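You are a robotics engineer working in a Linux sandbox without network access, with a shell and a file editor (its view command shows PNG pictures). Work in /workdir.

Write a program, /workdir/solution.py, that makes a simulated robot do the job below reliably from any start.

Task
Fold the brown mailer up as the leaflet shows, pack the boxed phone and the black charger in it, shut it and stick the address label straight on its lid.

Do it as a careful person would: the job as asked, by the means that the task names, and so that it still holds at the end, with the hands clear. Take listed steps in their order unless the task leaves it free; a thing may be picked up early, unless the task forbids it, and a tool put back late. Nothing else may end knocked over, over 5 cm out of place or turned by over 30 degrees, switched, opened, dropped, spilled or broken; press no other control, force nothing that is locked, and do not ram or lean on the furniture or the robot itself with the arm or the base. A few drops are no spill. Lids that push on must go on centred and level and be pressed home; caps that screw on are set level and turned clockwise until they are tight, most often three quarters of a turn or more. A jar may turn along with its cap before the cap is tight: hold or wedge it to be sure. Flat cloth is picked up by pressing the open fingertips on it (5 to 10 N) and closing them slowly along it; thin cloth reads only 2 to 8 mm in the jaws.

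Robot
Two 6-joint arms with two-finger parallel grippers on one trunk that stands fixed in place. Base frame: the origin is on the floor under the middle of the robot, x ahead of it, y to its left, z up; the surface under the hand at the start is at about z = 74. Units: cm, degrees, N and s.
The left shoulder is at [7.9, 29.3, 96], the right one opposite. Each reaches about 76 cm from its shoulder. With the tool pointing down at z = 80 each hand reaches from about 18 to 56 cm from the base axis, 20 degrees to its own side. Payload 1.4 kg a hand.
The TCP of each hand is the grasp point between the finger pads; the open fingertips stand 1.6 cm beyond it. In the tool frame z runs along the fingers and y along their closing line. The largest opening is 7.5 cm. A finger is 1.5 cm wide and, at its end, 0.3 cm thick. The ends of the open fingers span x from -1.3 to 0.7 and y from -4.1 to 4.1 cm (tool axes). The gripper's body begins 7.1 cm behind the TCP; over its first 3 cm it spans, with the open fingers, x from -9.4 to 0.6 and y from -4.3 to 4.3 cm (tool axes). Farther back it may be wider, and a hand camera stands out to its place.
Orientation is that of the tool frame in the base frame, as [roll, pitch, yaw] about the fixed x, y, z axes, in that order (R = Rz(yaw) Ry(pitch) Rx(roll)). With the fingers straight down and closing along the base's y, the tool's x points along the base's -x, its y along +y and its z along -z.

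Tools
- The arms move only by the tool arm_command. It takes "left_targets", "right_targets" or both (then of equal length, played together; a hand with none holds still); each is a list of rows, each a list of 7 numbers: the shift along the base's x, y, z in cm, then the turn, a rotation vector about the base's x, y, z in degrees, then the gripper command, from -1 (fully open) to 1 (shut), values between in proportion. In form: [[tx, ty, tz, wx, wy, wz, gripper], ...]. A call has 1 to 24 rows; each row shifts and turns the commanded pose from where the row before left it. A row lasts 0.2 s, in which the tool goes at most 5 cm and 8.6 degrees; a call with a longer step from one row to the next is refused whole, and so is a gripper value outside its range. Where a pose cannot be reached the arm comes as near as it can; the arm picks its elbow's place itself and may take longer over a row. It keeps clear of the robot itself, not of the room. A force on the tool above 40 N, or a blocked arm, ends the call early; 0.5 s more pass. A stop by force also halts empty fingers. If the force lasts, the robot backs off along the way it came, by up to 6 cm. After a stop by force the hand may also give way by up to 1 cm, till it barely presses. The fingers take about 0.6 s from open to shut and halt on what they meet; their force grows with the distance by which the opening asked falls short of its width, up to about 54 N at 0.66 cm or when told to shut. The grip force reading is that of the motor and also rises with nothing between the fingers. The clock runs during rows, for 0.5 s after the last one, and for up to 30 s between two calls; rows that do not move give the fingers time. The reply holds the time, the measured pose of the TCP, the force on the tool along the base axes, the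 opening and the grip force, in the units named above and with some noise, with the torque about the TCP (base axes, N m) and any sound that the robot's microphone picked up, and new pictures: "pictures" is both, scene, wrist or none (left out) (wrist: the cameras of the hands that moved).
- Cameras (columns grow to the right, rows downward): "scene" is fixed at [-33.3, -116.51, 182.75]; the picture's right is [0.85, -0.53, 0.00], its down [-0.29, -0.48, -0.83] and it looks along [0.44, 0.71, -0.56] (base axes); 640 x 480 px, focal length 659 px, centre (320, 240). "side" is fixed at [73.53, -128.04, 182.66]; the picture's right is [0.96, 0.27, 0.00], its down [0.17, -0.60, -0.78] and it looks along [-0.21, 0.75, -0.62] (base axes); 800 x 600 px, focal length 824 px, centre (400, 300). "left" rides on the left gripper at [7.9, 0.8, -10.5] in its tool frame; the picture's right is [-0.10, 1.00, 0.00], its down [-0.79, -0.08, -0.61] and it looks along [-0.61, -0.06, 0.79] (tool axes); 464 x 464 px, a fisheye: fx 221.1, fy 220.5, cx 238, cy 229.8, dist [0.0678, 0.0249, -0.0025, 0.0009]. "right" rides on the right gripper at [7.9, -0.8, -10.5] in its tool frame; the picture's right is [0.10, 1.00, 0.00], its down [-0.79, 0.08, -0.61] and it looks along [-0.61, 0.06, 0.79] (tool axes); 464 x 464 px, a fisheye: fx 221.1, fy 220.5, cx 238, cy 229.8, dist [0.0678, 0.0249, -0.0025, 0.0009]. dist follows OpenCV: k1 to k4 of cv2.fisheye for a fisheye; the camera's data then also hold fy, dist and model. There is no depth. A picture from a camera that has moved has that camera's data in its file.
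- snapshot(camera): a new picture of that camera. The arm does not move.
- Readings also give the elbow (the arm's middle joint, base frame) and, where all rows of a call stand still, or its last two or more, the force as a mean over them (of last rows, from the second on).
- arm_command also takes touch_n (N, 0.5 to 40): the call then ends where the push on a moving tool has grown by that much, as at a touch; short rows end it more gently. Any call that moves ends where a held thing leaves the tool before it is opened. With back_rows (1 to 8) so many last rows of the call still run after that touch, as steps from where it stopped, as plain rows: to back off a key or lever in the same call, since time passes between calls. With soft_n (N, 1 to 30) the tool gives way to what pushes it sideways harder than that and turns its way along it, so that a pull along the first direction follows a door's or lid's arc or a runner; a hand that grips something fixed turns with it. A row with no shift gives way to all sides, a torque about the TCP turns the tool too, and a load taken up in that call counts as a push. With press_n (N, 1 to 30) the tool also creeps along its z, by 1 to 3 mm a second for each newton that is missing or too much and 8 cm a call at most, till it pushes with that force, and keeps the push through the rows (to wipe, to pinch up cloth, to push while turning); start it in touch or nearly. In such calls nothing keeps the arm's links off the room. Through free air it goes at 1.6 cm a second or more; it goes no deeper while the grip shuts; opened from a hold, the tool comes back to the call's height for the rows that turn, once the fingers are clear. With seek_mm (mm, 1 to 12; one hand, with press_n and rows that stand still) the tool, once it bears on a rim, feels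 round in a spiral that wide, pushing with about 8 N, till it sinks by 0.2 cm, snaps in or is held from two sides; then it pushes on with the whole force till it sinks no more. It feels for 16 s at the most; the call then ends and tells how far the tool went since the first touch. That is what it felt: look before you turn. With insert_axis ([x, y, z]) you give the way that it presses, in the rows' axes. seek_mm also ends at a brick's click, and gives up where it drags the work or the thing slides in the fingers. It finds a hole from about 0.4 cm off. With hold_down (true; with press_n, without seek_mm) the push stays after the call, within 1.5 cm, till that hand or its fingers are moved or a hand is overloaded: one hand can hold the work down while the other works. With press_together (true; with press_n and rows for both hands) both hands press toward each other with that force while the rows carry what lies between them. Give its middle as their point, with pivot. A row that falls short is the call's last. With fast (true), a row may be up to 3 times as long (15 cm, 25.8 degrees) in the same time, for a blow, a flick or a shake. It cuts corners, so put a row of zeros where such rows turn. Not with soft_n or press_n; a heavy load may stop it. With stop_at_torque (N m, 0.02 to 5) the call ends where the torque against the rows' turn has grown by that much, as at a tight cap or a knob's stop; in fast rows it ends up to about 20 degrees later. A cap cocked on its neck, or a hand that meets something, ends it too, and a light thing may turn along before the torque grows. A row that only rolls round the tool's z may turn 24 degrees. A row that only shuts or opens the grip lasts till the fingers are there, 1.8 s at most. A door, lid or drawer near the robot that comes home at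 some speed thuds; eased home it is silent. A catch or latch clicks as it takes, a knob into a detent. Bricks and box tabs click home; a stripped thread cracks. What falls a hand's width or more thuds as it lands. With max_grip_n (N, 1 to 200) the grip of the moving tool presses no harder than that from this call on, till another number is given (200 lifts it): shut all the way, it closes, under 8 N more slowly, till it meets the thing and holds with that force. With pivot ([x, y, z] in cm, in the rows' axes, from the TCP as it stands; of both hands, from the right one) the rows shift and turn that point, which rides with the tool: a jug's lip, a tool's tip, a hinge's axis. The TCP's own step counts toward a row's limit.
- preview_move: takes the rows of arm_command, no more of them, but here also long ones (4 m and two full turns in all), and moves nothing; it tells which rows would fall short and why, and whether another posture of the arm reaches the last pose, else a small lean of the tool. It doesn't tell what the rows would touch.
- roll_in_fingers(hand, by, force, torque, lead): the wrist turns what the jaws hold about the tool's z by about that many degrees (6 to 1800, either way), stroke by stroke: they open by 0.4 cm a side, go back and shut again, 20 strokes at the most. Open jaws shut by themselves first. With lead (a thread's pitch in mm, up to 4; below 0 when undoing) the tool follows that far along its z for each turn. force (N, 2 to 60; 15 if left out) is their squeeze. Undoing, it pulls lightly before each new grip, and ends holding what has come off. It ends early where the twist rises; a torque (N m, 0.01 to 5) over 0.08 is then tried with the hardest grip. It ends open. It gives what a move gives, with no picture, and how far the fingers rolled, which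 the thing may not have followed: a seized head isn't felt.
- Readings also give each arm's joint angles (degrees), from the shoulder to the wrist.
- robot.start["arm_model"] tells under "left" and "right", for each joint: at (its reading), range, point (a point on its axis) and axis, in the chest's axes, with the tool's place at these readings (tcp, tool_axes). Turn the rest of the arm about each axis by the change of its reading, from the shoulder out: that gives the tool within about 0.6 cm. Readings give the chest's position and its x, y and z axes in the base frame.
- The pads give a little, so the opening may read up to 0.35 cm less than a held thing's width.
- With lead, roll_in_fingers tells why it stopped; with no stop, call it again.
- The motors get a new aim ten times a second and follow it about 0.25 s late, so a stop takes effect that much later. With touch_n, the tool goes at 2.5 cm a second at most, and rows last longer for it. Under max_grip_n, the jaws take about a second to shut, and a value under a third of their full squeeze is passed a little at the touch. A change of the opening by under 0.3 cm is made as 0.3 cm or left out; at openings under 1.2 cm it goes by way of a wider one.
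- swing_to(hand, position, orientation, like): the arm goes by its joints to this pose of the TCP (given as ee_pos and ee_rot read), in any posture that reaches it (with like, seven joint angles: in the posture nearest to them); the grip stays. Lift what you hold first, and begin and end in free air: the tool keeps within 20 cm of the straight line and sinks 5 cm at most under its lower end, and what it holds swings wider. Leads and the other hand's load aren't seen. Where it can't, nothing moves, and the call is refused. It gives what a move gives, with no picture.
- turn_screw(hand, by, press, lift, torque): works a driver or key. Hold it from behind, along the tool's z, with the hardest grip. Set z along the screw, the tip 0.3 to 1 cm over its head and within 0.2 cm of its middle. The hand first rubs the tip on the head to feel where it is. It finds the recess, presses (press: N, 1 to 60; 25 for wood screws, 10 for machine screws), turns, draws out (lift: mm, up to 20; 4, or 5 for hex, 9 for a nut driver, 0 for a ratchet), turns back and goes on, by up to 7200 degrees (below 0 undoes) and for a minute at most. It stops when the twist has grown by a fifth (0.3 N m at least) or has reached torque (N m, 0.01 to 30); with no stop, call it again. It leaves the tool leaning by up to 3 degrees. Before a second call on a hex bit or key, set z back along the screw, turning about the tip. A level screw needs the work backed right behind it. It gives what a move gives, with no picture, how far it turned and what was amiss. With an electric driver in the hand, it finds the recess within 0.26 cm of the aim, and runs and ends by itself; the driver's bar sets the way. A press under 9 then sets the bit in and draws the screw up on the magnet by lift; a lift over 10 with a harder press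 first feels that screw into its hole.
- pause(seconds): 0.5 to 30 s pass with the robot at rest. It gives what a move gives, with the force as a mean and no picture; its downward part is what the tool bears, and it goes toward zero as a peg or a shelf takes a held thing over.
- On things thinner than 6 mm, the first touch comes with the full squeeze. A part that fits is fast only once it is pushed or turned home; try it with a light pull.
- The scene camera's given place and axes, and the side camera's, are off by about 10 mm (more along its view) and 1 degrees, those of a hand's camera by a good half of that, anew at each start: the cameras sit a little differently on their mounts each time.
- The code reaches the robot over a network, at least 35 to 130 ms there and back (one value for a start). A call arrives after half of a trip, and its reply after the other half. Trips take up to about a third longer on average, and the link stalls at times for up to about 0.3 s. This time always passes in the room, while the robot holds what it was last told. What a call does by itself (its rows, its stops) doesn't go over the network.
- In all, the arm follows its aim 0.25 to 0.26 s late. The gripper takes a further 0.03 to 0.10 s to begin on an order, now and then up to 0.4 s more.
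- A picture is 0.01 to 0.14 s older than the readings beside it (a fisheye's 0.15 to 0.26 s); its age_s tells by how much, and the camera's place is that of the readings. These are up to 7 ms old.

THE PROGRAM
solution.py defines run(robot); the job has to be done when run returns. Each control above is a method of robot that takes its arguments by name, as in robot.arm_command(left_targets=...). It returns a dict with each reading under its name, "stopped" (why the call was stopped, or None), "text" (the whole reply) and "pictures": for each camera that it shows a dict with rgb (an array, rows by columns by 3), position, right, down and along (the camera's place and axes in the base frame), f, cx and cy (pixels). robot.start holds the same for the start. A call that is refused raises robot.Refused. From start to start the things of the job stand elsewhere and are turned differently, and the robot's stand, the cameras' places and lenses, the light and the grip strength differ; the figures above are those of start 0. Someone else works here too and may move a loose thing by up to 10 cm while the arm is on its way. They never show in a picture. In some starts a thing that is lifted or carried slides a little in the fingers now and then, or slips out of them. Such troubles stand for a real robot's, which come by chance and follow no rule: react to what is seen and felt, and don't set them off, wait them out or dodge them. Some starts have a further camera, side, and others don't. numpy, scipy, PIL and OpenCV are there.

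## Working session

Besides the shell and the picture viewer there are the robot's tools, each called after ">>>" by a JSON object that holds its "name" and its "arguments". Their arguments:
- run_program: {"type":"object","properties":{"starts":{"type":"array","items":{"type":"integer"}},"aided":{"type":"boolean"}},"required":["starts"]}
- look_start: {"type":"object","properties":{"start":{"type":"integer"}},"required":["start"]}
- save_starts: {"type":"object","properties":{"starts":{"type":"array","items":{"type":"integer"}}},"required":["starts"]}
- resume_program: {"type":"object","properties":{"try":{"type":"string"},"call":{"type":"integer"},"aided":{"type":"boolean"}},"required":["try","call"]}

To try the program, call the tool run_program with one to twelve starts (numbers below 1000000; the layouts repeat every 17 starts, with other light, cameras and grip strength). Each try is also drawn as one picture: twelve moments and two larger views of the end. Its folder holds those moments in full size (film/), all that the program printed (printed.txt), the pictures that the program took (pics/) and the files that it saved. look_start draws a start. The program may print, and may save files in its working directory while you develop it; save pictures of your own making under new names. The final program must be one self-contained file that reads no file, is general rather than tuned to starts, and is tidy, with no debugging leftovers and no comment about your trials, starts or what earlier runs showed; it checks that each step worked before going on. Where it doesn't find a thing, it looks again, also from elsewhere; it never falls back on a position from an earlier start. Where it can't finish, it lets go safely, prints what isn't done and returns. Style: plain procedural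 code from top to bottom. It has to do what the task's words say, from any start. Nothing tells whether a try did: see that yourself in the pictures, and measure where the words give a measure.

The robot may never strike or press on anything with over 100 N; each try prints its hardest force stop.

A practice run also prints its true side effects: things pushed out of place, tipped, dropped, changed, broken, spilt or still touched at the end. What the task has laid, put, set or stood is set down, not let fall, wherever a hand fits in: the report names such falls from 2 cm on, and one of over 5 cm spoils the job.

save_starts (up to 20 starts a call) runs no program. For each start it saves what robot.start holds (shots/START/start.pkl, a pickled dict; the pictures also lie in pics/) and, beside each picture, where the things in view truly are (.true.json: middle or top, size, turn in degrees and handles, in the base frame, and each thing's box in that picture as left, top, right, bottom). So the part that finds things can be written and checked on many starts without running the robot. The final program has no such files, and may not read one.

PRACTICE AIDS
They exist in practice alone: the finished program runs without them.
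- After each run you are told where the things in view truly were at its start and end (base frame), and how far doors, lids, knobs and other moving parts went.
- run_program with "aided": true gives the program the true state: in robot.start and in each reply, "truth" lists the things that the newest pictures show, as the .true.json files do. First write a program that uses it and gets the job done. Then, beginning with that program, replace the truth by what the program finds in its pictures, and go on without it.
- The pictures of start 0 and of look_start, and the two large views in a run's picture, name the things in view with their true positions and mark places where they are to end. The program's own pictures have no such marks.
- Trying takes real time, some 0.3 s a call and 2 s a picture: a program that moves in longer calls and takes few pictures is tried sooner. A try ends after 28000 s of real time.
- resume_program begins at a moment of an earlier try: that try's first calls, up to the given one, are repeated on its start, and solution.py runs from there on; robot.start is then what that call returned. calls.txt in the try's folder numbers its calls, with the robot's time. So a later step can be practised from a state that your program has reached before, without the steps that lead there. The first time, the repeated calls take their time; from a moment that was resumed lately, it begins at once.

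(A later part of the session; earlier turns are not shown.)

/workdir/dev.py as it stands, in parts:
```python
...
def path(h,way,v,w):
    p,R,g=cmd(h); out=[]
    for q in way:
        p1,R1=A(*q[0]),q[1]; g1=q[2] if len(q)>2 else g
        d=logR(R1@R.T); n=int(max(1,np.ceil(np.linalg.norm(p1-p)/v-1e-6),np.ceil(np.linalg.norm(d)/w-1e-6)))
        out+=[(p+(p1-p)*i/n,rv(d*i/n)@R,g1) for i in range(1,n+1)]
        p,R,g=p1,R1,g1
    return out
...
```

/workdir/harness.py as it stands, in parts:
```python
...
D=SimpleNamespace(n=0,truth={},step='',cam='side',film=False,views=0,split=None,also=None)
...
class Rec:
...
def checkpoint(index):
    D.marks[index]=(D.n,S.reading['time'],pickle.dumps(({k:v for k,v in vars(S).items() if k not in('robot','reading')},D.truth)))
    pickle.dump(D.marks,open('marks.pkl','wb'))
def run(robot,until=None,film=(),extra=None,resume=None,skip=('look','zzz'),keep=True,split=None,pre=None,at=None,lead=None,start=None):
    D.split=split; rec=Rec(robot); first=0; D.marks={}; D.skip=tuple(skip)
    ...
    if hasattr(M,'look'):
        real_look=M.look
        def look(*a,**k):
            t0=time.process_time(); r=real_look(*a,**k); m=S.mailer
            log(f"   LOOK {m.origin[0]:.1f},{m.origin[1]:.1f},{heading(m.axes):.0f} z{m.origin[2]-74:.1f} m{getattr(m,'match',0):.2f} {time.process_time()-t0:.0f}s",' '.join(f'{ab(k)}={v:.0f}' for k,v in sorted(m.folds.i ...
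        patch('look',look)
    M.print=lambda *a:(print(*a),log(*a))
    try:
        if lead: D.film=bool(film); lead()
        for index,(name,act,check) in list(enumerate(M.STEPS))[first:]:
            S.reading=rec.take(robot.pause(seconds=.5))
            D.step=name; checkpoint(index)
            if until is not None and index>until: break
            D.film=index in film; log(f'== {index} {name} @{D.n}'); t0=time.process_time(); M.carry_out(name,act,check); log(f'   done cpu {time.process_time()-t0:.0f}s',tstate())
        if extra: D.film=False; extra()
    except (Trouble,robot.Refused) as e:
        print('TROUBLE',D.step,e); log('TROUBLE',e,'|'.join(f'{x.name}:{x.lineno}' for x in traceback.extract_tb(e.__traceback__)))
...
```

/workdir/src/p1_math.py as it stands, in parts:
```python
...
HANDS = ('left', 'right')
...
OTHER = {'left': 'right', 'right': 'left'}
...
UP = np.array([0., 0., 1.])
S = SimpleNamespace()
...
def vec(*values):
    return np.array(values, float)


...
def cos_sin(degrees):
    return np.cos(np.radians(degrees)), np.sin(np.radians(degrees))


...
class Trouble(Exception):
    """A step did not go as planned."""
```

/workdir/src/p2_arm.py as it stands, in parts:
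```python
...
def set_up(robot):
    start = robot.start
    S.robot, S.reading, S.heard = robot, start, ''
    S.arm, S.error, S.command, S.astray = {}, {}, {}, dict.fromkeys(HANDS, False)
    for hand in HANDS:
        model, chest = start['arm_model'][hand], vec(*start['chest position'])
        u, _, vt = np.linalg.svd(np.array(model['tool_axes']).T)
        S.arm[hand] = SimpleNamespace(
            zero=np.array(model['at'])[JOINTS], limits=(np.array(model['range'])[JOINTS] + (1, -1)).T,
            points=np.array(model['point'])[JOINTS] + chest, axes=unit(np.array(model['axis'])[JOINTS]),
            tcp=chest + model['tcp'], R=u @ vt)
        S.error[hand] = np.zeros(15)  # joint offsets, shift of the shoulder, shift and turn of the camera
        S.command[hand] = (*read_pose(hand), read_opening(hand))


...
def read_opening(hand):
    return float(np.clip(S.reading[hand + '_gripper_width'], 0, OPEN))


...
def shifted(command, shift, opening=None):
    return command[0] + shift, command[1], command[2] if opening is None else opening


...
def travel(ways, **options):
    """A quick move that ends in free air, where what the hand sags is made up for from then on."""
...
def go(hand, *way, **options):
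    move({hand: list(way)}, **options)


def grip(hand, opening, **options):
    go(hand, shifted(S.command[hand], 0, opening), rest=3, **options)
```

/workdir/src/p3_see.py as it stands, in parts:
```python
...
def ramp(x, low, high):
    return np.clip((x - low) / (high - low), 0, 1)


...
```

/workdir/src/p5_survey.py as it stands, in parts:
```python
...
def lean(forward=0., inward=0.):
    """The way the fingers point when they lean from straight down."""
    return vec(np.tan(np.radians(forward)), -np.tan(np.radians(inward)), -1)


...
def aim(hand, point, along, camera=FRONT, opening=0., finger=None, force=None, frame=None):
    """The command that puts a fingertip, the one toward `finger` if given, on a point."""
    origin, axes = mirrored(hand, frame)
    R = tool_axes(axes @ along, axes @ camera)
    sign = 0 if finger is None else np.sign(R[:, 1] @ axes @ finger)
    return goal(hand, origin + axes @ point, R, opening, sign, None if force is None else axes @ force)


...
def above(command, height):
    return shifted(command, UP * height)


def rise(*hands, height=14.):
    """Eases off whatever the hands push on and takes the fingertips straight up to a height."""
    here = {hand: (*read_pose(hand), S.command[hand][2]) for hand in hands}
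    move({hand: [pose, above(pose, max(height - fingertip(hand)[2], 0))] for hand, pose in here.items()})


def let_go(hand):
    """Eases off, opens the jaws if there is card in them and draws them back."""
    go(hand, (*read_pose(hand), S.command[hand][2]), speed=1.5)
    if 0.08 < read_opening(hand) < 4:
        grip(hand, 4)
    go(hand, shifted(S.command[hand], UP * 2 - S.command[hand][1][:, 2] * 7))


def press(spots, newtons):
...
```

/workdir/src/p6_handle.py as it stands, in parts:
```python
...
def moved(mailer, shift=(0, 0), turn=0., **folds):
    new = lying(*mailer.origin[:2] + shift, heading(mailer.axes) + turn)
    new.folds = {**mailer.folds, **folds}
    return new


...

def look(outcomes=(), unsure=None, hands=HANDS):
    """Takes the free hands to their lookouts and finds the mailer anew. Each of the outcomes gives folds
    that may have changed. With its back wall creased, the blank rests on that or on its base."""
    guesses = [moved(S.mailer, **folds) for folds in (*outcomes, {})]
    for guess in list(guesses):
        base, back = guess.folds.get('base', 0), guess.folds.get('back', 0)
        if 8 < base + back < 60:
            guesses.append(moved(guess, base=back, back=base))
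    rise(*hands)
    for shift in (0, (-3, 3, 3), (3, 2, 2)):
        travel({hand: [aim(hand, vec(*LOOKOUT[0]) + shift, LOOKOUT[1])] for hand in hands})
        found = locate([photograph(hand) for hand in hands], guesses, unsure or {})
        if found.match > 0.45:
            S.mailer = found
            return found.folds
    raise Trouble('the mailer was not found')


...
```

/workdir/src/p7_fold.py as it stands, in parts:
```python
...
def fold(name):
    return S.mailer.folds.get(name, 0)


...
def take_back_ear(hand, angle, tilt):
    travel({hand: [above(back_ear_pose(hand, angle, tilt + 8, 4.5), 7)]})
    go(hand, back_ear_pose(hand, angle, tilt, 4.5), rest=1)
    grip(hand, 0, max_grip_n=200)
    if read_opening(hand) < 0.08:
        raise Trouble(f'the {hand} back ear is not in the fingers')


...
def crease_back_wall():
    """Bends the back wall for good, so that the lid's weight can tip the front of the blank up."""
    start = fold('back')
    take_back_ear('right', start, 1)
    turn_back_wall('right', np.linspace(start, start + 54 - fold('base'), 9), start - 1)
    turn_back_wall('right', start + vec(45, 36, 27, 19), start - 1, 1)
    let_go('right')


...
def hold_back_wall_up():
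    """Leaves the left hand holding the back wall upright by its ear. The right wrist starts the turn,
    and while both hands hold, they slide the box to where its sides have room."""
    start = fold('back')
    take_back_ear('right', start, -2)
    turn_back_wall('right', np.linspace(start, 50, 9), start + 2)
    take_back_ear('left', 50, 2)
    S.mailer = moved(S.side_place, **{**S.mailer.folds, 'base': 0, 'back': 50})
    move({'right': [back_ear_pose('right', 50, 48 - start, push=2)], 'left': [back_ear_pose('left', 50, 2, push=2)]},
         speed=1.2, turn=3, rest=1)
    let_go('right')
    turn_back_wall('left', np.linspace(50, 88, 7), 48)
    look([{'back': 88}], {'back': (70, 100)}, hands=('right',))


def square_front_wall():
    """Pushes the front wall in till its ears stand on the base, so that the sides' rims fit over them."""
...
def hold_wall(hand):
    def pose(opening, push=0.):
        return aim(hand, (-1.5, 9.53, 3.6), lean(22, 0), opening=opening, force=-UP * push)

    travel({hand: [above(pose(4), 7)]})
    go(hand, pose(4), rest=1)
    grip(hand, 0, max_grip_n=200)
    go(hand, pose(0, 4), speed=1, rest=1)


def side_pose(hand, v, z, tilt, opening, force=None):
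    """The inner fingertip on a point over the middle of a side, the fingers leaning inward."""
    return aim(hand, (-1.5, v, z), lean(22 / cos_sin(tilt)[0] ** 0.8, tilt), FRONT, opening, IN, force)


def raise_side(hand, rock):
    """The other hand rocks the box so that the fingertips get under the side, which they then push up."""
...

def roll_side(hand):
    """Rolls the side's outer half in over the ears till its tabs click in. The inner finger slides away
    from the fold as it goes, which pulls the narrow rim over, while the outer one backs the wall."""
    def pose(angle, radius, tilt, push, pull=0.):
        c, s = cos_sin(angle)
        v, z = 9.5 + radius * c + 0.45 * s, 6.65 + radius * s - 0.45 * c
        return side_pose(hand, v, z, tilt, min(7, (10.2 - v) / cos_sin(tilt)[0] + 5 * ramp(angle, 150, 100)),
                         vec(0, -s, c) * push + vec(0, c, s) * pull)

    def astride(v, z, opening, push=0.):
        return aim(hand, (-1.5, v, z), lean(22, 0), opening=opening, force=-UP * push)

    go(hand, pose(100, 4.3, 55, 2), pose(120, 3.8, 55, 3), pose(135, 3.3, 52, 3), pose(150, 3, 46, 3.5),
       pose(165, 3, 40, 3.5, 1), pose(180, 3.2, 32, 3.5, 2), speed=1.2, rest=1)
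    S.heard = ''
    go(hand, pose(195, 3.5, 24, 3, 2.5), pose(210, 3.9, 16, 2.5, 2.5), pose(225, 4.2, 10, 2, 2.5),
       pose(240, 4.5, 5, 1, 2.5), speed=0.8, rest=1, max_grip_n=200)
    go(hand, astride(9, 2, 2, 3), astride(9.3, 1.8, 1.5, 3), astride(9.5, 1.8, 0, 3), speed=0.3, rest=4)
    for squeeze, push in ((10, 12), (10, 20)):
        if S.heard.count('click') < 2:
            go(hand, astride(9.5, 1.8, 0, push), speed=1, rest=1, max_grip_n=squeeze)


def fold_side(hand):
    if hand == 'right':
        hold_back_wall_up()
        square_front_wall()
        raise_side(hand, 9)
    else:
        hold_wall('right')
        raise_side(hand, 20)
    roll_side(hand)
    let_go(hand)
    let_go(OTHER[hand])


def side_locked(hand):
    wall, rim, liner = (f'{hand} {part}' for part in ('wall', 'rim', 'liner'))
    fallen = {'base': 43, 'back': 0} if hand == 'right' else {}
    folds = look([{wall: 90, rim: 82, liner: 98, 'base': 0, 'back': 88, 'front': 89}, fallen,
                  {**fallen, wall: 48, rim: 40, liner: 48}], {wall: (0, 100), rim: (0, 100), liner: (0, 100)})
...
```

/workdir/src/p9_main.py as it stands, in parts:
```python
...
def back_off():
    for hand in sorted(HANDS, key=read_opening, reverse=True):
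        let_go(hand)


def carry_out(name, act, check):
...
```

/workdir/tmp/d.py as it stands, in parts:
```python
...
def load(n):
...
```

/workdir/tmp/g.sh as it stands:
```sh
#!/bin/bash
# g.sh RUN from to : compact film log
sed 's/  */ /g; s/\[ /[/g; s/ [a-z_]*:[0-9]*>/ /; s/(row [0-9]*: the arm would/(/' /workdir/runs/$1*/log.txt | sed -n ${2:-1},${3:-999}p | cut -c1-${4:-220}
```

>>> {"name": "resume_program", "arguments": {"try": "091_start19", "call": 384, "aided": true}}

```text
start 19: the program ran to its end; ended at 599 s after 51 calls; force stops 0; side effects: none; picture: runs/093_start19/film.png
truly, at the start (base frame, cm): brown mailer middle [29.8, 4.7, 74.1], turned -93.0 degrees; boxed phone middle [43.1, -32.0, 74.8], turned 93.0 degrees; brown mailer inside top [30.2, 4.7, 74.3], turned -93.0 degrees; black charger middle [24.7, -30.6, 75.0], turned 38.0 degrees; address label middle [39.6, 27.2, 81.5], turned -55.0 degrees; brown mailer right inner wall middle [28.8, -15.5, 74.1], turned to 0.0 degrees (shut 90.0, open 0.0); brown mailer right wall top middle [29.0, -12.0, 74.1], turned to 0.0 degrees (shut 90.0, open 0.0); brown mailer right back ear middle [37.7, -7.6, 74.1], turned to 0.0 degrees (shut 90.0, open 0.0); brown mailer front wall middle [21.1, 5.1, 74.1], turned to 0.0 degrees (shut 90.0, open 0.0); brown mailer right outer wall middle [29.2, -8.4, 74.1], turned to -0.0 degrees (shut 90.0, open 0.0); brown mailer right lid wing middle [46.4, -7.2, 74.1], turned to 0.0 degrees (shut 90.0, open 0.0); brown mailer left front ear middle [21.8, 17.0, 74.1], turned to -0.0 degrees (shut 90.0, open 0.0); brown mailer left outer wall middle [30.4, 17.8, 74.1], turned to -0.0 degrees (shut 90.0, open 0.0); brown mailer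 back wall middle [38.4, 4.3, 74.1], turned to -0.0 degrees (shut 90.0, open 0.0); brown mailer right front ear middle [20.7, -6.8, 74.1], turned to -0.0 degrees (shut 90.0, open 0.0); brown mailer left wall top middle [30.5, 21.4, 74.1], turned to 0.0 degrees (shut 90.0, open 0.0)
truly, at the end (base frame, cm): brown mailer middle [36.6, -3.1, 77.1], turned -88.0 degrees; boxed phone middle [47.6, -31.1, 74.8], turned 0.0 degrees; black charger middle [36.0, -34.0, 75.0], turned 3.0 degrees; address label middle [39.6, 27.2, 81.5], turned -55.0 degrees; brown mailer right inner wall middle [41.0, -14.3, 83.4], turned to 39.4 degrees (shut 90.0, open 0.0); brown mailer right wall top middle [39.9, -17.0, 81.5], turned to 53.3 degrees (shut 90.0, open 0.0); brown mailer right front ear middle [35.9, -12.7, 81.6], turned to 89.0 degrees (shut 90.0, open 0.0); brown mailer left front ear middle [35.3, 6.0, 81.7], turned to 98.1 degrees (shut 90.0, open 0.0); brown mailer right outer wall middle [38.3, -15.0, 79.2], turned to 50.1 degrees (shut 90.0, open 0.0); brown mailer left inner wall middle [36.0, 17.1, 77.2], turned to 0.1 degrees (shut 90.0, open 0.0); brown mailer left wall top middle [36.1, 13.5, 77.2], turned to 0.5 degrees (shut 90.0, open 0.0); brown mailer left outer wall middle [36.2, 10.0, 77.1], turned to 0.3 degrees (shut 90.0, open 0.0); brown mailer left back ear middle [43.6, 6.5, 77.0], turned to 91.2 degrees (shut 90.0, open 0.0); brown mailer front wall middle [33.6, -3.3, 82.9], turned to 85.4 degrees (shut 90.0, open 0.0); brown mailer right back ear middle [44.2, -12.4, 76.9], turned to 89.1 degrees (shut 90.0, open 0.0); label feeder middle [42.6, 29.3, 77.7], turned -55.0 degrees
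truly, parts that move: brown mailer right inner wall turns from 90 (shut) to 0 (open) degrees: 0 at the start, 0 to 70.1 on the way, 39.4 at the end; brown mailer right wall top turns from 90 (shut) to 0 (open) degrees: 0 at the start, 0 to 99.4 on the way, 53.3 at the end; brown mailer right back ear turns from 90 (shut) to 0 (open) degrees: 0 at the start, 0 to 90.1 on the way, 89.1 at the end; brown mailer front wall turns from 90 (shut) to 0 (open) degrees: 0 at the start, 0 to 92.6 on the way, 85.4 at the end; brown mailer right outer wall turns from 90 (shut) to 0 (open) degrees: -0 at the start, -0.3 to 90.4 on the way, 50.1 at the end; brown mailer right lid wing turns from 90 (shut) to 0 (open) degrees: 0 at the start, 0 to 0.5 on the way, 0.4 at the end; brown mailer left front ear turns from 90 (shut) to 0 (open) degrees: -0 at the start, -0 to 98.5 on the way, 98.1 at the end; brown mailer left outer wall turns from 90 (shut) to 0 (open) degrees: -0 at the start, -0 to 7.1 on the way, 0.3 at the end
TROUBLE  the mailer was not found
end  M(36.6,-3.1,2,t33) bw=42 fw=85 lbe=91 lfe=98 rbe=89 rfe=89 riw=39 row=50 rwt=53
```

```bash
cd /workdir; tmp/g.sh 093 1 | sed 's/ [lr]be=[0-9]*//g; s/ lfe=[0-9]*//'
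```

```text
at 0
resumed 10 26.1
#385 square_front_wall:189 L[2.3 9.5 3.3] w0.2 F[0 0 5] R[-8.9 4.8 5.3] w0.0 F[0 0 1] M(37.1,-3.1,-3,t0) bw=88 fw=78 rfe=82
#387 square_front_wall:190 L[2.3 9.5 3.3] w0.2 F[1 1 2] R[-4.6 5.4 5.2] w0.0 F[-4 -1 1] M(37.8,-3.5,1,t0) bw=88 fw=93 rfe=82
#389 square_front_wall:191 L[2.3 9.5 3.3] w0.2 F[0 1 4] R[-8.4 5.3 10.3] w0.0 F[-1 -1 -2] M(37.9,-3.5,1,t0) bw=88 fw=92 rfe=82
#391 raise_side:218 L[2.4 10.1 3.3] w0.2 F[1 -1 3] R[-8.4 5.3 10.3] w0.0 F[0 1 -1] M(37.9,-3.4,1,t7) bw=88 fw=92 low=7 rfe=82
#393 raise_side:219 L[2.4 10.1 3.3] w0.2 F[0 0 3] R[-1.3 26. 2.3] w0.0 F[0 0 1] M(37.8,-3.4,1,t7) bw=88 fw=92 low=7 rfe=82
#395 raise_side:220 L[2.5 10.3 3.3] w0.2 F[1 0 3] R[-1.3 22.5 1.5] w0.0 F[1 -4 0] M(38.1,-3.0,1,t7) bw=89 fw=92 low=7 rfe=82
#397 raise_side:221 L[2.4 10.3 3.3] w0.2 F[1 4 3] R[-1.6 17.2 8. ] w0.0 F[0 -2 -1] M(38.0,-2.7,1,t0) bw=89 fw=92 rfe=84 riw=9 row=41 rwt=10
#399 raise_side:223 L[2.4 10.2 3.3] w0.2 F[-1 4 2] R[-1.1 14.6 8.2] w6.0 F[0 -2 0] M(38.1,-2.7,2,t0) bw=89 fw=92 rfe=88 riw=5 row=71 rwt=6
#401 roll_side:238 L[2.4 10.2 3.3] w0.2 F[-2 4 3] R[-1.7 8.1 5.3] w4.7 F[0 -2 0] M(38.0,-2.8,2,t0) bw=89 fw=88 rfe=90 riw=10 row=90 rwt=87
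#403 roll_side:241 L[2.4 10.2 3.3] w0.2 F[0 4 3] R[-1.5 8.2 2.9] w3.3 F[-1 0 4] M(38.0,-2.8,2,t0) bw=89 fw=88 rfe=90 riw=48 row=90 rwt=99
#405 roll_side:243 L[2.4 10.2 3.3] w0.2 F[1 4 2] R[-1.5 8.7 2.8] w2.1 F[-4 -5 13] M(38.0,-2.7,1,t0) bw=89 fw=88 rfe=90 riw=69 row=90 rwt=93
#407 roll_side:246 L[2.4 10.2 3.3] w0.2 F[0 5 3] R[-1.6 8.8 2.7] w2.1 F[-3 -2 22] M(38.0,-2.7,1,t0) bw=89 fw=88 rfe=90 riw=70 row=89 rwt=93
#409 roll_side:246 L[2.4 10.2 3.3] w0.2 F[0 3 2] R[-1.9 9.1 2.1] w2.1 F[-3 -1 27] M(38.0,-2.7,1,t0) bw=89 fw=88 rfe=90 riw=70 row=89 rwt=93
#411 let_go:48 L[2.4 10.2 3.3] w0.2 F[-1 4 4] R[-1.5 8.7 2.6] w2.1 F[-3 -1 6] M(38.0,-2.7,1,t0) bw=89 fw=88 rfe=90 riw=70 row=89 rwt=93
#413 let_go:50 L[2.4 10.2 3.3] w0.2 F[0 3 3] R[-1.5 8.7 2.5] w4.0 F[-1 0 2] M(38.0,-2.7,1,t0) bw=89 fw=88 rfe=89 riw=62 row=89 rwt=91
#415 let_go:51 L[2.2 9.8 3.3] w0.2 F[-1 2 4] R[-4.1 9.3 10. ] w4.0 F[0 0 -2] M(37.5,-3.0,-1,t0) bw=89 fw=88 rfe=89 riw=40 row=50 rwt=54
#417 let_go:48 L[2.3 9.9 3.4] w0.2 F[0 -1 -1] R[-4.1 9.3 10. ] w4.0 F[-1 0 -1] M(37.5,-3.0,-1,t0) bw=89 fw=88 rfe=89 riw=40 row=50 rwt=54
#419 let_go:50 L[2.3 9.9 3.4] w4.0 F[0 1 0] R[-4.1 9.3 10. ] w4.0 F[-1 0 -2] M(36.6,-3.0,-1,t17) bw=42 fw=88 rfe=89 riw=39 row=50 rwt=53
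#421 let_go:51 L[-2. 9.7 10.3] w4.0 F[1 -1 -1] R[-4.1 9.2 10. ] w4.0 F[0 -1 -1] M(36.4,-3.1,2,t28) bw=42 fw=86 rfe=89 riw=39 row=50 rwt=53
#423 rise:43 L[-2. 10. 13.4] w4.0 F[-1 0 -1] R[-4.2 9.2 13.3] w4.0 F[-1 -1 -2] 
#424 look:60 L[-3. 17.2 19. ] w0.0 F[-2 0 0] R[-2.9 16.8 18.6] w1.7 F[-4 0 -2] M(36.6,-3.1,2,t33) bw=42 fw=85 rfe=89 riw=39 row=50 rwt=53
#428 look:60 L[-5.6 19.9 21.9] w0.0 F[2 -2 0] R[-5.7 19.8 21.8] w0.0 F[1 1 1] M(36.6,-3.1,2,t33) bw=42 fw=85 rfe=89 riw=39 row=50 rwt=53
#432 look:60 L[-0.4 19.2 21. ] w0.0 F[-2 0 0] R[-0.6 18.9 20.9] w0.0 F[-2 -1 -1] M(36.6,-3.1,2,t33) bw=42 fw=85 rfe=89 riw=39 row=50 rwt=53
TROUBLE the mailer was not found run:96|lead:15|side_locked:265|look:91|look:65
```

```bash
cd /workdir; python - <<'E'
p='src/p7_fold.py'; s=open(p).read()
a=s.index('def roll_side')
s=s[:a]+'''def roll_side(hand):
    """Rolls the side's outer half in over the ears while the outer finger backs the wall. The inner finger
    first draws the narrow rim over, then rides up so that the tabs clear the base, and at last drags
    them down into their slots."""
    def pose(angle, radius, tilt, push, pull=0.):
        c, s = cos_sin(angle)
        v, z = 9.5 + radius * c + 0.45 * s, 6.65 + radius * s - 0.45 * c
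        return side_pose(hand, v, z, tilt, min(7, (10.2 - v) / cos_sin(tilt)[0] + 5 * ramp(angle, 150, 100)),
                         vec(0, -s, c) * push + vec(0, c, s) * pull)

    def astride(v, z, opening, push=0.):
        return aim(hand, (-1.5, v, z), lean(22, 0), opening=opening, force=-UP * push)

    go(hand, pose(100, 4.3, 55, 2), pose(120, 4, 55, 3), pose(135, 3.8, 52, 3), pose(150, 3.8, 46, 3),
       pose(165, 4, 40, 3), pose(180, 4.5, 32, 3, 1), speed=1.2, rest=1)
    S.heard = ''
    go(hand, pose(195, 5.2, 22, 2, 1), pose(210, 5.7, 12, 1.5), pose(225, 5.7, 5, 1, -1), pose(240, 5.6, 0, 0, -2),
       speed=0.8, rest=1, max_grip_n=200)
    go(hand, astride(8.7, 1.3, 2.8), astride(9.1, 1.4, 1.9), astride(9.5, 1.7, 0), speed=0.2, rest=4)
    for squeeze, push in ((10, 10), (10, 18), (13, 24)):
        if S.heard.count('click') < 2:
            go(hand, astride(9.5, 1.5, 0, push), speed=1, rest=1, max_grip_n=squeeze)


def fold_side(hand):
    if hand == 'right':
        hold_back_wall_up()
        square_front_wall()
    else:
        hold_wall('right')
    raise_side(hand, {'right': 9, 'left': 20}[hand])
    roll_side(hand)
    let_go(hand)


def side_locked(hand):
    wall, rim, liner = (f'{hand} {part}' for part in ('wall', 'rim', 'liner'))
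    guesses = [{wall: 90, rim: 85, liner: 95, 'front': 89}, {wall: 48, rim: 45, liner: 45}]
    folds = look(guesses, {wall: (0, 100), rim: (0, 100), liner: (0, 100)})
    if folds[wall] < 80 or folds[rim] + folds[liner] < 160:
        return False
    let_go(OTHER[hand])
    return True
'''
s=s.replace('''    start = fold('back')
    take_back_ear('right', start, -2)''','''    if holds('left'):
        return
    start = fold('back')
    take_back_ear('right', start, -2)''')
s=s.replace('''    look([{'back': 88}], {'back': (70, 100)}, hands=('right',))''','''    S.holder = 'left'
    look([{'back': 88}], {'back': (70, 100)})''')
s=s.replace('''    travel({hand: [above(pose(4), 7)]})
    go(hand, pose(4), rest=1)
    grip(hand, 0, max_grip_n=200)
    go(hand, pose(0, 4), speed=1, rest=1)
''','''    if not holds(hand):
        travel({hand: [above(pose(4), 7)]})
        go(hand, pose(4), rest=1)
        grip(hand, 0, max_grip_n=200)
    go(hand, pose(0, 4), speed=1, rest=1)
    S.holder = hand
''')
open(p,'w').write(s)
p='src/p5_survey.py'; s=open(p).read()
s=s.replace('''def let_go(hand):''','''def holds(hand):
    return S.holder == hand and read_opening(hand) > 0.08


def let_go(hand):''')
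s=s.replace('''    go(hand, shifted(S.command[hand], UP * 2 - S.command[hand][1][:, 2] * 7))
''','''    go(hand, shifted(S.command[hand], UP * 2 - S.command[hand][1][:, 2] * 7))
    S.holder = None if S.holder == hand else S.holder
''')
open(p,'w').write(s)
p='src/p2_arm.py'; s=open(p).read()
s=s.replace("S.robot, S.reading, S.heard = robot, start, ''","S.robot, S.reading, S.heard, S.holder = robot, start, '', None")
open(p,'w').write(s)
p='src/p6_handle.py'; s=open(p).read()
s=s.replace("def look(outcomes=(), unsure=None, hands=HANDS):","def look(outcomes=(), unsure=None):")
s=s.replace('''    rise(*hands)
    for shift''','''    hands = [hand for hand in HANDS if not holds(hand)]
    rise(*hands)
    for shift''')
s=s.replace('''        if 8 < base + back < 60:
            guesses.append(moved(guess, base=back, back=base))''','''        if S.holder and not holds(S.holder) and back > 60:
            base, back = 43, 0
        if 8 < base + back < 60:
            guesses += [moved(guess, base=tipped, back=base + back - tipped)
                        for tipped in np.linspace(0, base + back, 2 + int(base + back) // 20) if abs(tipped - guess.folds.get('base', 0)) > 4]''')
open(p,'w').write(s)
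p='src/p9_main.py'; s=open(p).read()
s=s.replace('''    for hand in sorted(HANDS, key=read_opening, reverse=True):
        let_go(hand)
''','''    for hand in sorted(HANDS, key=read_opening, reverse=True):
        if not holds(hand):
            let_go(hand)
''')
open(p,'w').write(s)
E
python dry.py 9 10 37,3,0 33,-8,5 40,-10,0; grep -n "go(hand, pose(195\|go(hand, astride(8.7" src/p7_fold.py
cat > solution.py <<'E'
import sys; sys.path.insert(0,'/workdir')
import harness, pickle
from harness import *
def pre(): S.holder='left'
def lead():
    roll_side('right'); let_go('right')
    if S.heard.count('click')<1: raise Trouble('no click')
    side_locked('right')
def run(robot): harness.run(robot, until=10, film=(9,10), resume='093_start19', pre=pre, lead=lead, at=400, start=10)
E
python - <<'E'
import pickle,shutil
m=pickle.load(open('/workdir/runs/091_start19/marks.pkl','rb')); print({k:v[0] for k,v in m.items()}); shutil.copy('/workdir/runs/091_start19/marks.pkl','/workdir/runs/093_start19/marks.pkl')
s=open('/workdir/harness.py').read()
s=s.replace("        if lead: D.film","        pickle.dump(D.marks,open('marks.pkl','wb'))\n        if lead: D.film")
open('/workdir/harness.py','w').write(s)
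E
```

```text
37,3,0 
33,-8,5 
40,-10,0 
247:    go(hand, pose(195, 5.2, 22, 2, 1), pose(210, 5.7, 12, 1.5), pose(225, 5.7, 5, 1, -1), pose(240, 5.6, 0, 0, -2),
249:    go(hand, astride(8.7, 1.3, 2.8), astride(9.1, 1.4, 1.9), astride(9.5, 1.7, 0), speed=0.2, rest=4)
{0: 1, 1: 51, 2: 85, 3: 104, 4: 118, 5: 132, 6: 155, 7: 286, 8: 337, 9: 356}
```

>>> {"name": "resume_program", "arguments": {"try": "093_start19", "call": 400, "aided": true}}

```text
start 19: the program ran to its end; ended at 542 s after 31 calls; force stops 0; side effects: parcel front is still touched; parcel left back ear is still touched; parcel right side is still touched; parcel right inner is still touched; picture: runs/094_start19/film.png
truly, at the start (base frame, cm): brown mailer middle [29.8, 4.7, 74.1], turned -93.0 degrees; boxed phone middle [43.1, -32.0, 74.8], turned 93.0 degrees; brown mailer inside top [30.2, 4.7, 74.3], turned -93.0 degrees; black charger middle [24.7, -30.6, 75.0], turned 38.0 degrees; address label middle [39.6, 27.2, 81.5], turned -55.0 degrees; brown mailer right inner wall middle [28.8, -15.5, 74.1], turned to 0.0 degrees (shut 90.0, open 0.0); brown mailer right wall top middle [29.0, -12.0, 74.1], turned to 0.0 degrees (shut 90.0, open 0.0); brown mailer right back ear middle [37.7, -7.6, 74.1], turned to 0.0 degrees (shut 90.0, open 0.0); brown mailer front wall middle [21.1, 5.1, 74.1], turned to 0.0 degrees (shut 90.0, open 0.0); brown mailer right outer wall middle [29.2, -8.4, 74.1], turned to -0.0 degrees (shut 90.0, open 0.0); brown mailer right lid wing middle [46.4, -7.2, 74.1], turned to 0.0 degrees (shut 90.0, open 0.0); brown mailer left front ear middle [21.8, 17.0, 74.1], turned to -0.0 degrees (shut 90.0, open 0.0); brown mailer left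 outer wall middle [30.4, 17.8, 74.1], turned to -0.0 degrees (shut 90.0, open 0.0); brown mailer back wall middle [38.4, 4.3, 74.1], turned to -0.0 degrees (shut 90.0, open 0.0); brown mailer right front ear middle [20.7, -6.8, 74.1], turned to -0.0 degrees (shut 90.0, open 0.0); brown mailer left wall top middle [30.5, 21.4, 74.1], turned to 0.0 degrees (shut 90.0, open 0.0)
truly, at the end (base frame, cm): brown mailer middle [31.7, 2.1, 80.5], turned -72.0 degrees; boxed phone middle [47.6, -31.1, 74.8], turned 0.0 degrees; brown mailer inside top [32.1, 2.3, 80.5], turned -72.0 degrees; black charger middle [36.0, -34.0, 75.0], turned 3.0 degrees; address label middle [39.6, 27.2, 81.5], turned -55.0 degrees; brown mailer right front ear middle [33.5, -8.2, 80.3], turned to 89.9 degrees (shut 90.0, open 0.0); brown mailer right inner wall middle [36.2, -6.5, 79.6], turned to 122.6 degrees (shut 90.0, open 0.0); brown mailer left back ear middle [34.7, 14.3, 85.8], turned to 4.4 degrees (shut 90.0, open 0.0); brown mailer right outer wall middle [36.1, -7.0, 78.9], turned to 90.4 degrees (shut 90.0, open 0.0); brown mailer right wall top middle [37.9, -7.6, 81.8], turned to 54.9 degrees (shut 90.0, open 0.0); brown mailer right back ear middle [39.0, -5.2, 77.8], turned to 89.9 degrees (shut 90.0, open 0.0); brown mailer left outer wall middle [28.1, 13.4, 86.2], turned to 0.1 degrees (shut 90.0, open 0.0); brown mailer left wall top middle [27.1, 16.5, 87.7], turned to 0.4 degrees (shut 90.0, open 0.0); brown mailer left lid wing middle [41.1, 12.6, 91.4], turned to -2.6 degrees (shut 90.0, open 0.0); brown mailer left inner wall middle [26.2, 19.5, 89.3], turned to 0.1 degrees (shut 90.0, open 0.0); brown mailer left front ear middle [28.4, 7.8, 88.3], turned to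 98.2 degrees (shut 90.0, open 0.0)
truly, parts that move: brown mailer right inner wall turns from 90 (shut) to 0 (open) degrees: 0 at the start, 0 to 122.6 on the way, 122.6 at the end; brown mailer right wall top turns from 90 (shut) to 0 (open) degrees: 0 at the start, 0 to 99.4 on the way, 54.9 at the end; brown mailer right back ear turns from 90 (shut) to 0 (open) degrees: 0 at the start, 0 to 90.1 on the way, 89.9 at the end; brown mailer front wall turns from 90 (shut) to 0 (open) degrees: 0 at the start, 0 to 92.6 on the way, 88.1 at the end; brown mailer right outer wall turns from 90 (shut) to 0 (open) degrees: -0 at the start, -0.3 to 90.4 on the way, 90.4 at the end; brown mailer right lid wing turns from 90 (shut) to 0 (open) degrees: 0 at the start, 0 to 0.5 on the way, 0.4 at the end; brown mailer left front ear turns from 90 (shut) to 0 (open) degrees: -0 at the start, -0 to 98.5 on the way, 98.2 at the end; brown mailer left outer wall turns from 90 (shut) to 0 (open) degrees: -0 at the start, -0 to 7.1 on the way, 0.1 at the end
Trouble trying to roll the left side in: the left hand is held up
TROUBLE roll the left side in strict
end roll the left side in M(31.7,2.1,18,t36) bw=87 fw=88 lbe=4 lfe=98 rbe=90 rfe=90 riw=123 row=90 rwt=55
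```

```bash
cd /workdir; tmp/g.sh 094 1 | sed 's/ [lr]be=[0-9]*//g; s/ lfe=[0-9]*//'
```

```text
at 400
resumed 10 47.8
#401 roll_side:244 L[2.3 10.2 3.3] w0.2 F[-1 3 4] R[-1.8 7.7 4.7] w6.1 F[0 -1 0] M(38.0,-2.8,2,t0) bw=17 fw=88 rfe=90 riw=10 row=90 rwt=89
#403 roll_side:247 L[2.3 10.2 3.3] w0.2 F[-1 3 2] R[-1.2 8. 2.7] w3.9 F[-3 -2 3] M(38.1,-2.8,2,t0) bw=17 fw=88 rfe=90 riw=44 row=90 rwt=99
#405 roll_side:249 L[2.7 10.2 3.5] w0.2 F[1 3 2] R[-1.2 9.2 2.1] w0.8 F[0 1 6] M(38.1,-2.7,1,t0) bw=17 fw=87 rfe=90 riw=110 row=90 rwt=70
#407 roll_side:252 L[2.6 10.2 3.5] w0.2 F[0 2 3] R[-1.3 9.3 1.9] w0.9 F[-4 -1 16] click, click M(38.1,-2.6,1,t0) bw=17 fw=87 rfe=90 riw=100 row=90 rwt=80
#409 let_go:52 L[2.6 10.2 3.5] w0.2 F[2 3 2] R[-1.2 9.2 2. ] w0.9 F[0 -1 3] M(38.1,-2.6,1,t0) bw=17 fw=88 rfe=90 riw=100 row=90 rwt=80
#411 let_go:54 L[2.4 9.9 3.4] w0.2 F[-1 3 3] R[-1.2 9.2 2. ] w4.0 F[-1 -1 1] M(37.9,-3.1,1,t1) bw=17 fw=88 rfe=90 riw=99 row=90 rwt=80
#413 let_go:55 L[2.4 9.9 3.4] w0.2 F[-1 1 3] R[-3.9 9.2 9.6] w4.0 F[0 -1 -2] M(37.9,-3.1,1,t1) bw=87 fw=88 rfe=90 riw=99 row=90 rwt=80
#415 rise:43 R[-3.9 9.3 13.3] w4.0 F[0 0 -1] 
#416 look:64 L[2.4 9.8 3.4] w0.2 F[0 1 2] R[-2.9 17.1 18.4] w2.1 F[-1 0 -1] M(37.9,-3.2,1,t1) bw=87 fw=88 rfe=90 riw=99 row=90 rwt=80
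 LOOK 38.2,-3.4,1 z0.0 m0.60 1s bk=87 fw=80 rfe=88 rl=67 rr=92 rw=92 | T M(37.9,-3.2,1,t1) bw=87 fw=88 lfe=98 rfe=90 riw=99 row=90 rwt=80
== 10 roll the left side in @419
#420 hold_wall:202 L[2.6 9.9 3.4] w0.2 F[0 2 2] R[-1.2 9.2 10.8] w4.0 F[-2 0 1] M(37.9,-3.2,2,t1) bw=87 fw=88 rfe=90 riw=99 row=90 rwt=80
#422 hold_wall:203 L[2.6 9.9 3.4] w0.2 F[0 3 3] R[-1.3 9.1 3.8] w4.0 F[1 0 1] M(37.9,-3.2,2,t1) bw=87 fw=88 rfe=90 riw=99 row=90 rwt=80
#424 hold_wall:204 L[2.6 9.9 3.4] w0.2 F[0 2 2] R[-1.4 9.2 3.7] w0.9 F[0 0 3] M(37.9,-3.2,1,t0) bw=87 fw=88 rfe=90 riw=99 row=90 rwt=81
#426 hold_wall:205 L[2.6 9.9 3.4] w0.2 F[0 2 3] R[-1.4 9.3 3.7] w0.9 F[-2 -1 6] M(37.9,-3.2,1,t0) bw=87 fw=88 rfe=90 riw=99 row=90 rwt=81
#428 raise_side:223 L[2.9 9.5 4.1] w0.2 F[-1 0 6] R[-1.2 9.7 3.8] w1.6 F[2 7 11] M(38.1,-3.7,1,t2) bw=87 fw=88 rfe=89 riw=111 row=90 rwt=58
#430 raise_side:224 L[-2.4 18.8 12.2] w1.1 F[-3 -17 5] R[-1.8 4.2 5.6] w0.9 F[1 18 6] M(31.7,2.1,18,t36) bw=87 fw=88 rfe=90 riw=123 row=90 rwt=55
Trouble trying to roll the left side in: the left hand is held up
TROUBLE strict run:102|carry_out:55|<lambda>:78|<genexpr>:78
```

```bash
cd /workdir; python - <<'E'
p='src/p7_fold.py'; s=open(p).read()
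a=s.index('def side_locked')
s=s[:a]+'''def side_locked(hand):
    """A side whose tabs are not in springs back."""
    wall, rim, liner = (f'{hand} {part}' for part in ('wall', 'rim', 'liner'))
    locked = {wall: 90, rim: 82, liner: 98, 'front': 88, 'back': 88, hand + ' front ear': 90, hand + ' back ear': 90}
    if look([locked, {wall: 50, rim: 45, liner: 50}], {wall: (0, 95)})[wall] < 75:
        return False
    S.mailer = moved(S.mailer, **locked)
    let_go(OTHER[hand])
    return True
'''
open(p,'w').write(s)
E
sed -i "s/    side_locked('right')/    assert side_locked('right')/" solution.py
```

```text
(no output)
```

>>> {"name": "resume_program", "arguments": {"try": "093_start19", "call": 400, "aided": true}}

```text
start 19: the program ran to its end; ended at 604 s after 91 calls; force stops 1, the hardest at 40 N; side effects: parcel right side is still touched; parcel right inner is still touched; parcel left side is still touched; parcel left inner is still touched; picture: runs/095_start19/film.png
truly, at the start (base frame, cm): brown mailer middle [29.8, 4.7, 74.1], turned -93.0 degrees; boxed phone middle [43.1, -32.0, 74.8], turned 93.0 degrees; brown mailer inside top [30.2, 4.7, 74.3], turned -93.0 degrees; black charger middle [24.7, -30.6, 75.0], turned 38.0 degrees; address label middle [39.6, 27.2, 81.5], turned -55.0 degrees; brown mailer right inner wall middle [28.8, -15.5, 74.1], turned to 0.0 degrees (shut 90.0, open 0.0); brown mailer right wall top middle [29.0, -12.0, 74.1], turned to 0.0 degrees (shut 90.0, open 0.0); brown mailer right back ear middle [37.7, -7.6, 74.1], turned to 0.0 degrees (shut 90.0, open 0.0); brown mailer front wall middle [21.1, 5.1, 74.1], turned to 0.0 degrees (shut 90.0, open 0.0); brown mailer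 right outer wall middle [29.2, -8.4, 74.1], turned to -0.0 degrees (shut 90.0, open 0.0); brown mailer right lid wing middle [46.4, -7.2, 74.1], turned to 0.0 degrees (shut 90.0, open 0.0); brown mailer left front ear middle [21.8, 17.0, 74.1], turned to -0.0 degrees (shut 90.0, open 0.0); brown mailer left outer wall middle [30.4, 17.8, 74.1], turned to -0.0 degrees (shut 90.0, open 0.0); brown mailer back wall middle [38.4, 4.3, 74.1], turned to -0.0 degrees (shut 90.0, open 0.0); brown mailer right front ear middle [20.7, -6.8, 74.1], turned to -0.0 degrees (shut 90.0, open 0.0); brown mailer left wall top middle [30.5, 21.4, 74.1], turned to 0.0 degrees (shut 90.0, open 0.0)
truly, at the end (base frame, cm): brown mailer middle [39.7, -5.1, 74.2], turned -94.0 degrees; boxed phone middle [47.6, -31.1, 74.8], turned 0.0 degrees; brown mailer inside top [40.1, -5.1, 74.3], turned -94.0 degrees; black charger middle [36.0, -34.0, 75.0], turned 3.0 degrees; address label middle [39.6, 27.2, 81.5], turned -55.0 degrees; brown mailer right front ear middle [36.2, -14.4, 77.2], turned to 89.9 degrees (shut 90.0, open 0.0); brown mailer right wall top middle [39.1, -14.5, 80.7], turned to 79.1 degrees (shut 90.0, open 0.0); brown mailer right inner wall middle [39.2, -14.2, 77.6], turned to 101.2 degrees (shut 90.0, open 0.0); brown mailer right outer wall middle [39.1, -14.9, 77.4], turned to 90.4 degrees (shut 90.0, open 0.0); brown mailer left inner wall middle [40.2, 2.2, 80.1], turned to 117.9 degrees (shut 90.0, open 0.0); brown mailer left front ear middle [36.8, 3.2, 77.2], turned to 126.4 degrees (shut 90.0, open 0.0); brown mailer left wall top middle [40.4, 5.1, 81.0], turned to -3.2 degrees (shut 90.0, open 0.0); brown mailer left outer wall middle [40.3, 4.9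, 77.4], turned to 86.9 degrees (shut 90.0, open 0.0); brown mailer left back ear middle [43.4, 4.1, 77.3], turned to 92.0 degrees (shut 90.0, open 0.0); brown mailer front wall middle [34.4, -4.8, 77.4], turned to 91.2 degrees (shut 90.0, open 0.0); brown mailer right lid wing middle [44.6, -16.5, 85.9], turned to 0.4 degrees (shut 90.0, open 0.0)
truly, parts that move: brown mailer right inner wall turns from 90 (shut) to 0 (open) degrees: 0 at the start, 0 to 109.7 on the way, 101.2 at the end; brown mailer right wall top turns from 90 (shut) to 0 (open) degrees: 0 at the start, 0 to 99.3 on the way, 79.1 at the end; brown mailer right back ear turns from 90 (shut) to 0 (open) degrees: 0 at the start, 0 to 90.1 on the way, 89.5 at the end; brown mailer front wall turns from 90 (shut) to 0 (open) degrees: 0 at the start, 0 to 91.3 on the way, 91.2 at the end; brown mailer right outer wall turns from 90 (shut) to 0 (open) degrees: -0 at the start, -0 to 90.4 on the way, 90.4 at the end; brown mailer right lid wing turns from 90 (shut) to 0 (open) degrees: 0 at the start, 0 to 0.5 on the way, 0.4 at the end; brown mailer left front ear turns from 90 (shut) to 0 (open) degrees: -0 at the start, -0 to 128.9 on the way, 126.4 at the end; brown mailer left outer wall turns from 90 (shut) to 0 (open) degrees: -0 at the start, -0 to 90.4 on the way, 86.9 at the end
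Trouble trying to roll the left side in: stopped in row 3 (left hand): the force on the tool passed its limit at 40 N (the readings are from after the stop); the commanded pose is now the measured one
TROUBLE roll the left side in strict
end roll the left side in M(39.7,-5.1,-4,t0) bw=89 fw=91 lbe=92 lfe=126 liw=118 low=87 lwt=-3 rbe=90 rfe=90 riw=101 row=90 rwt=79
```

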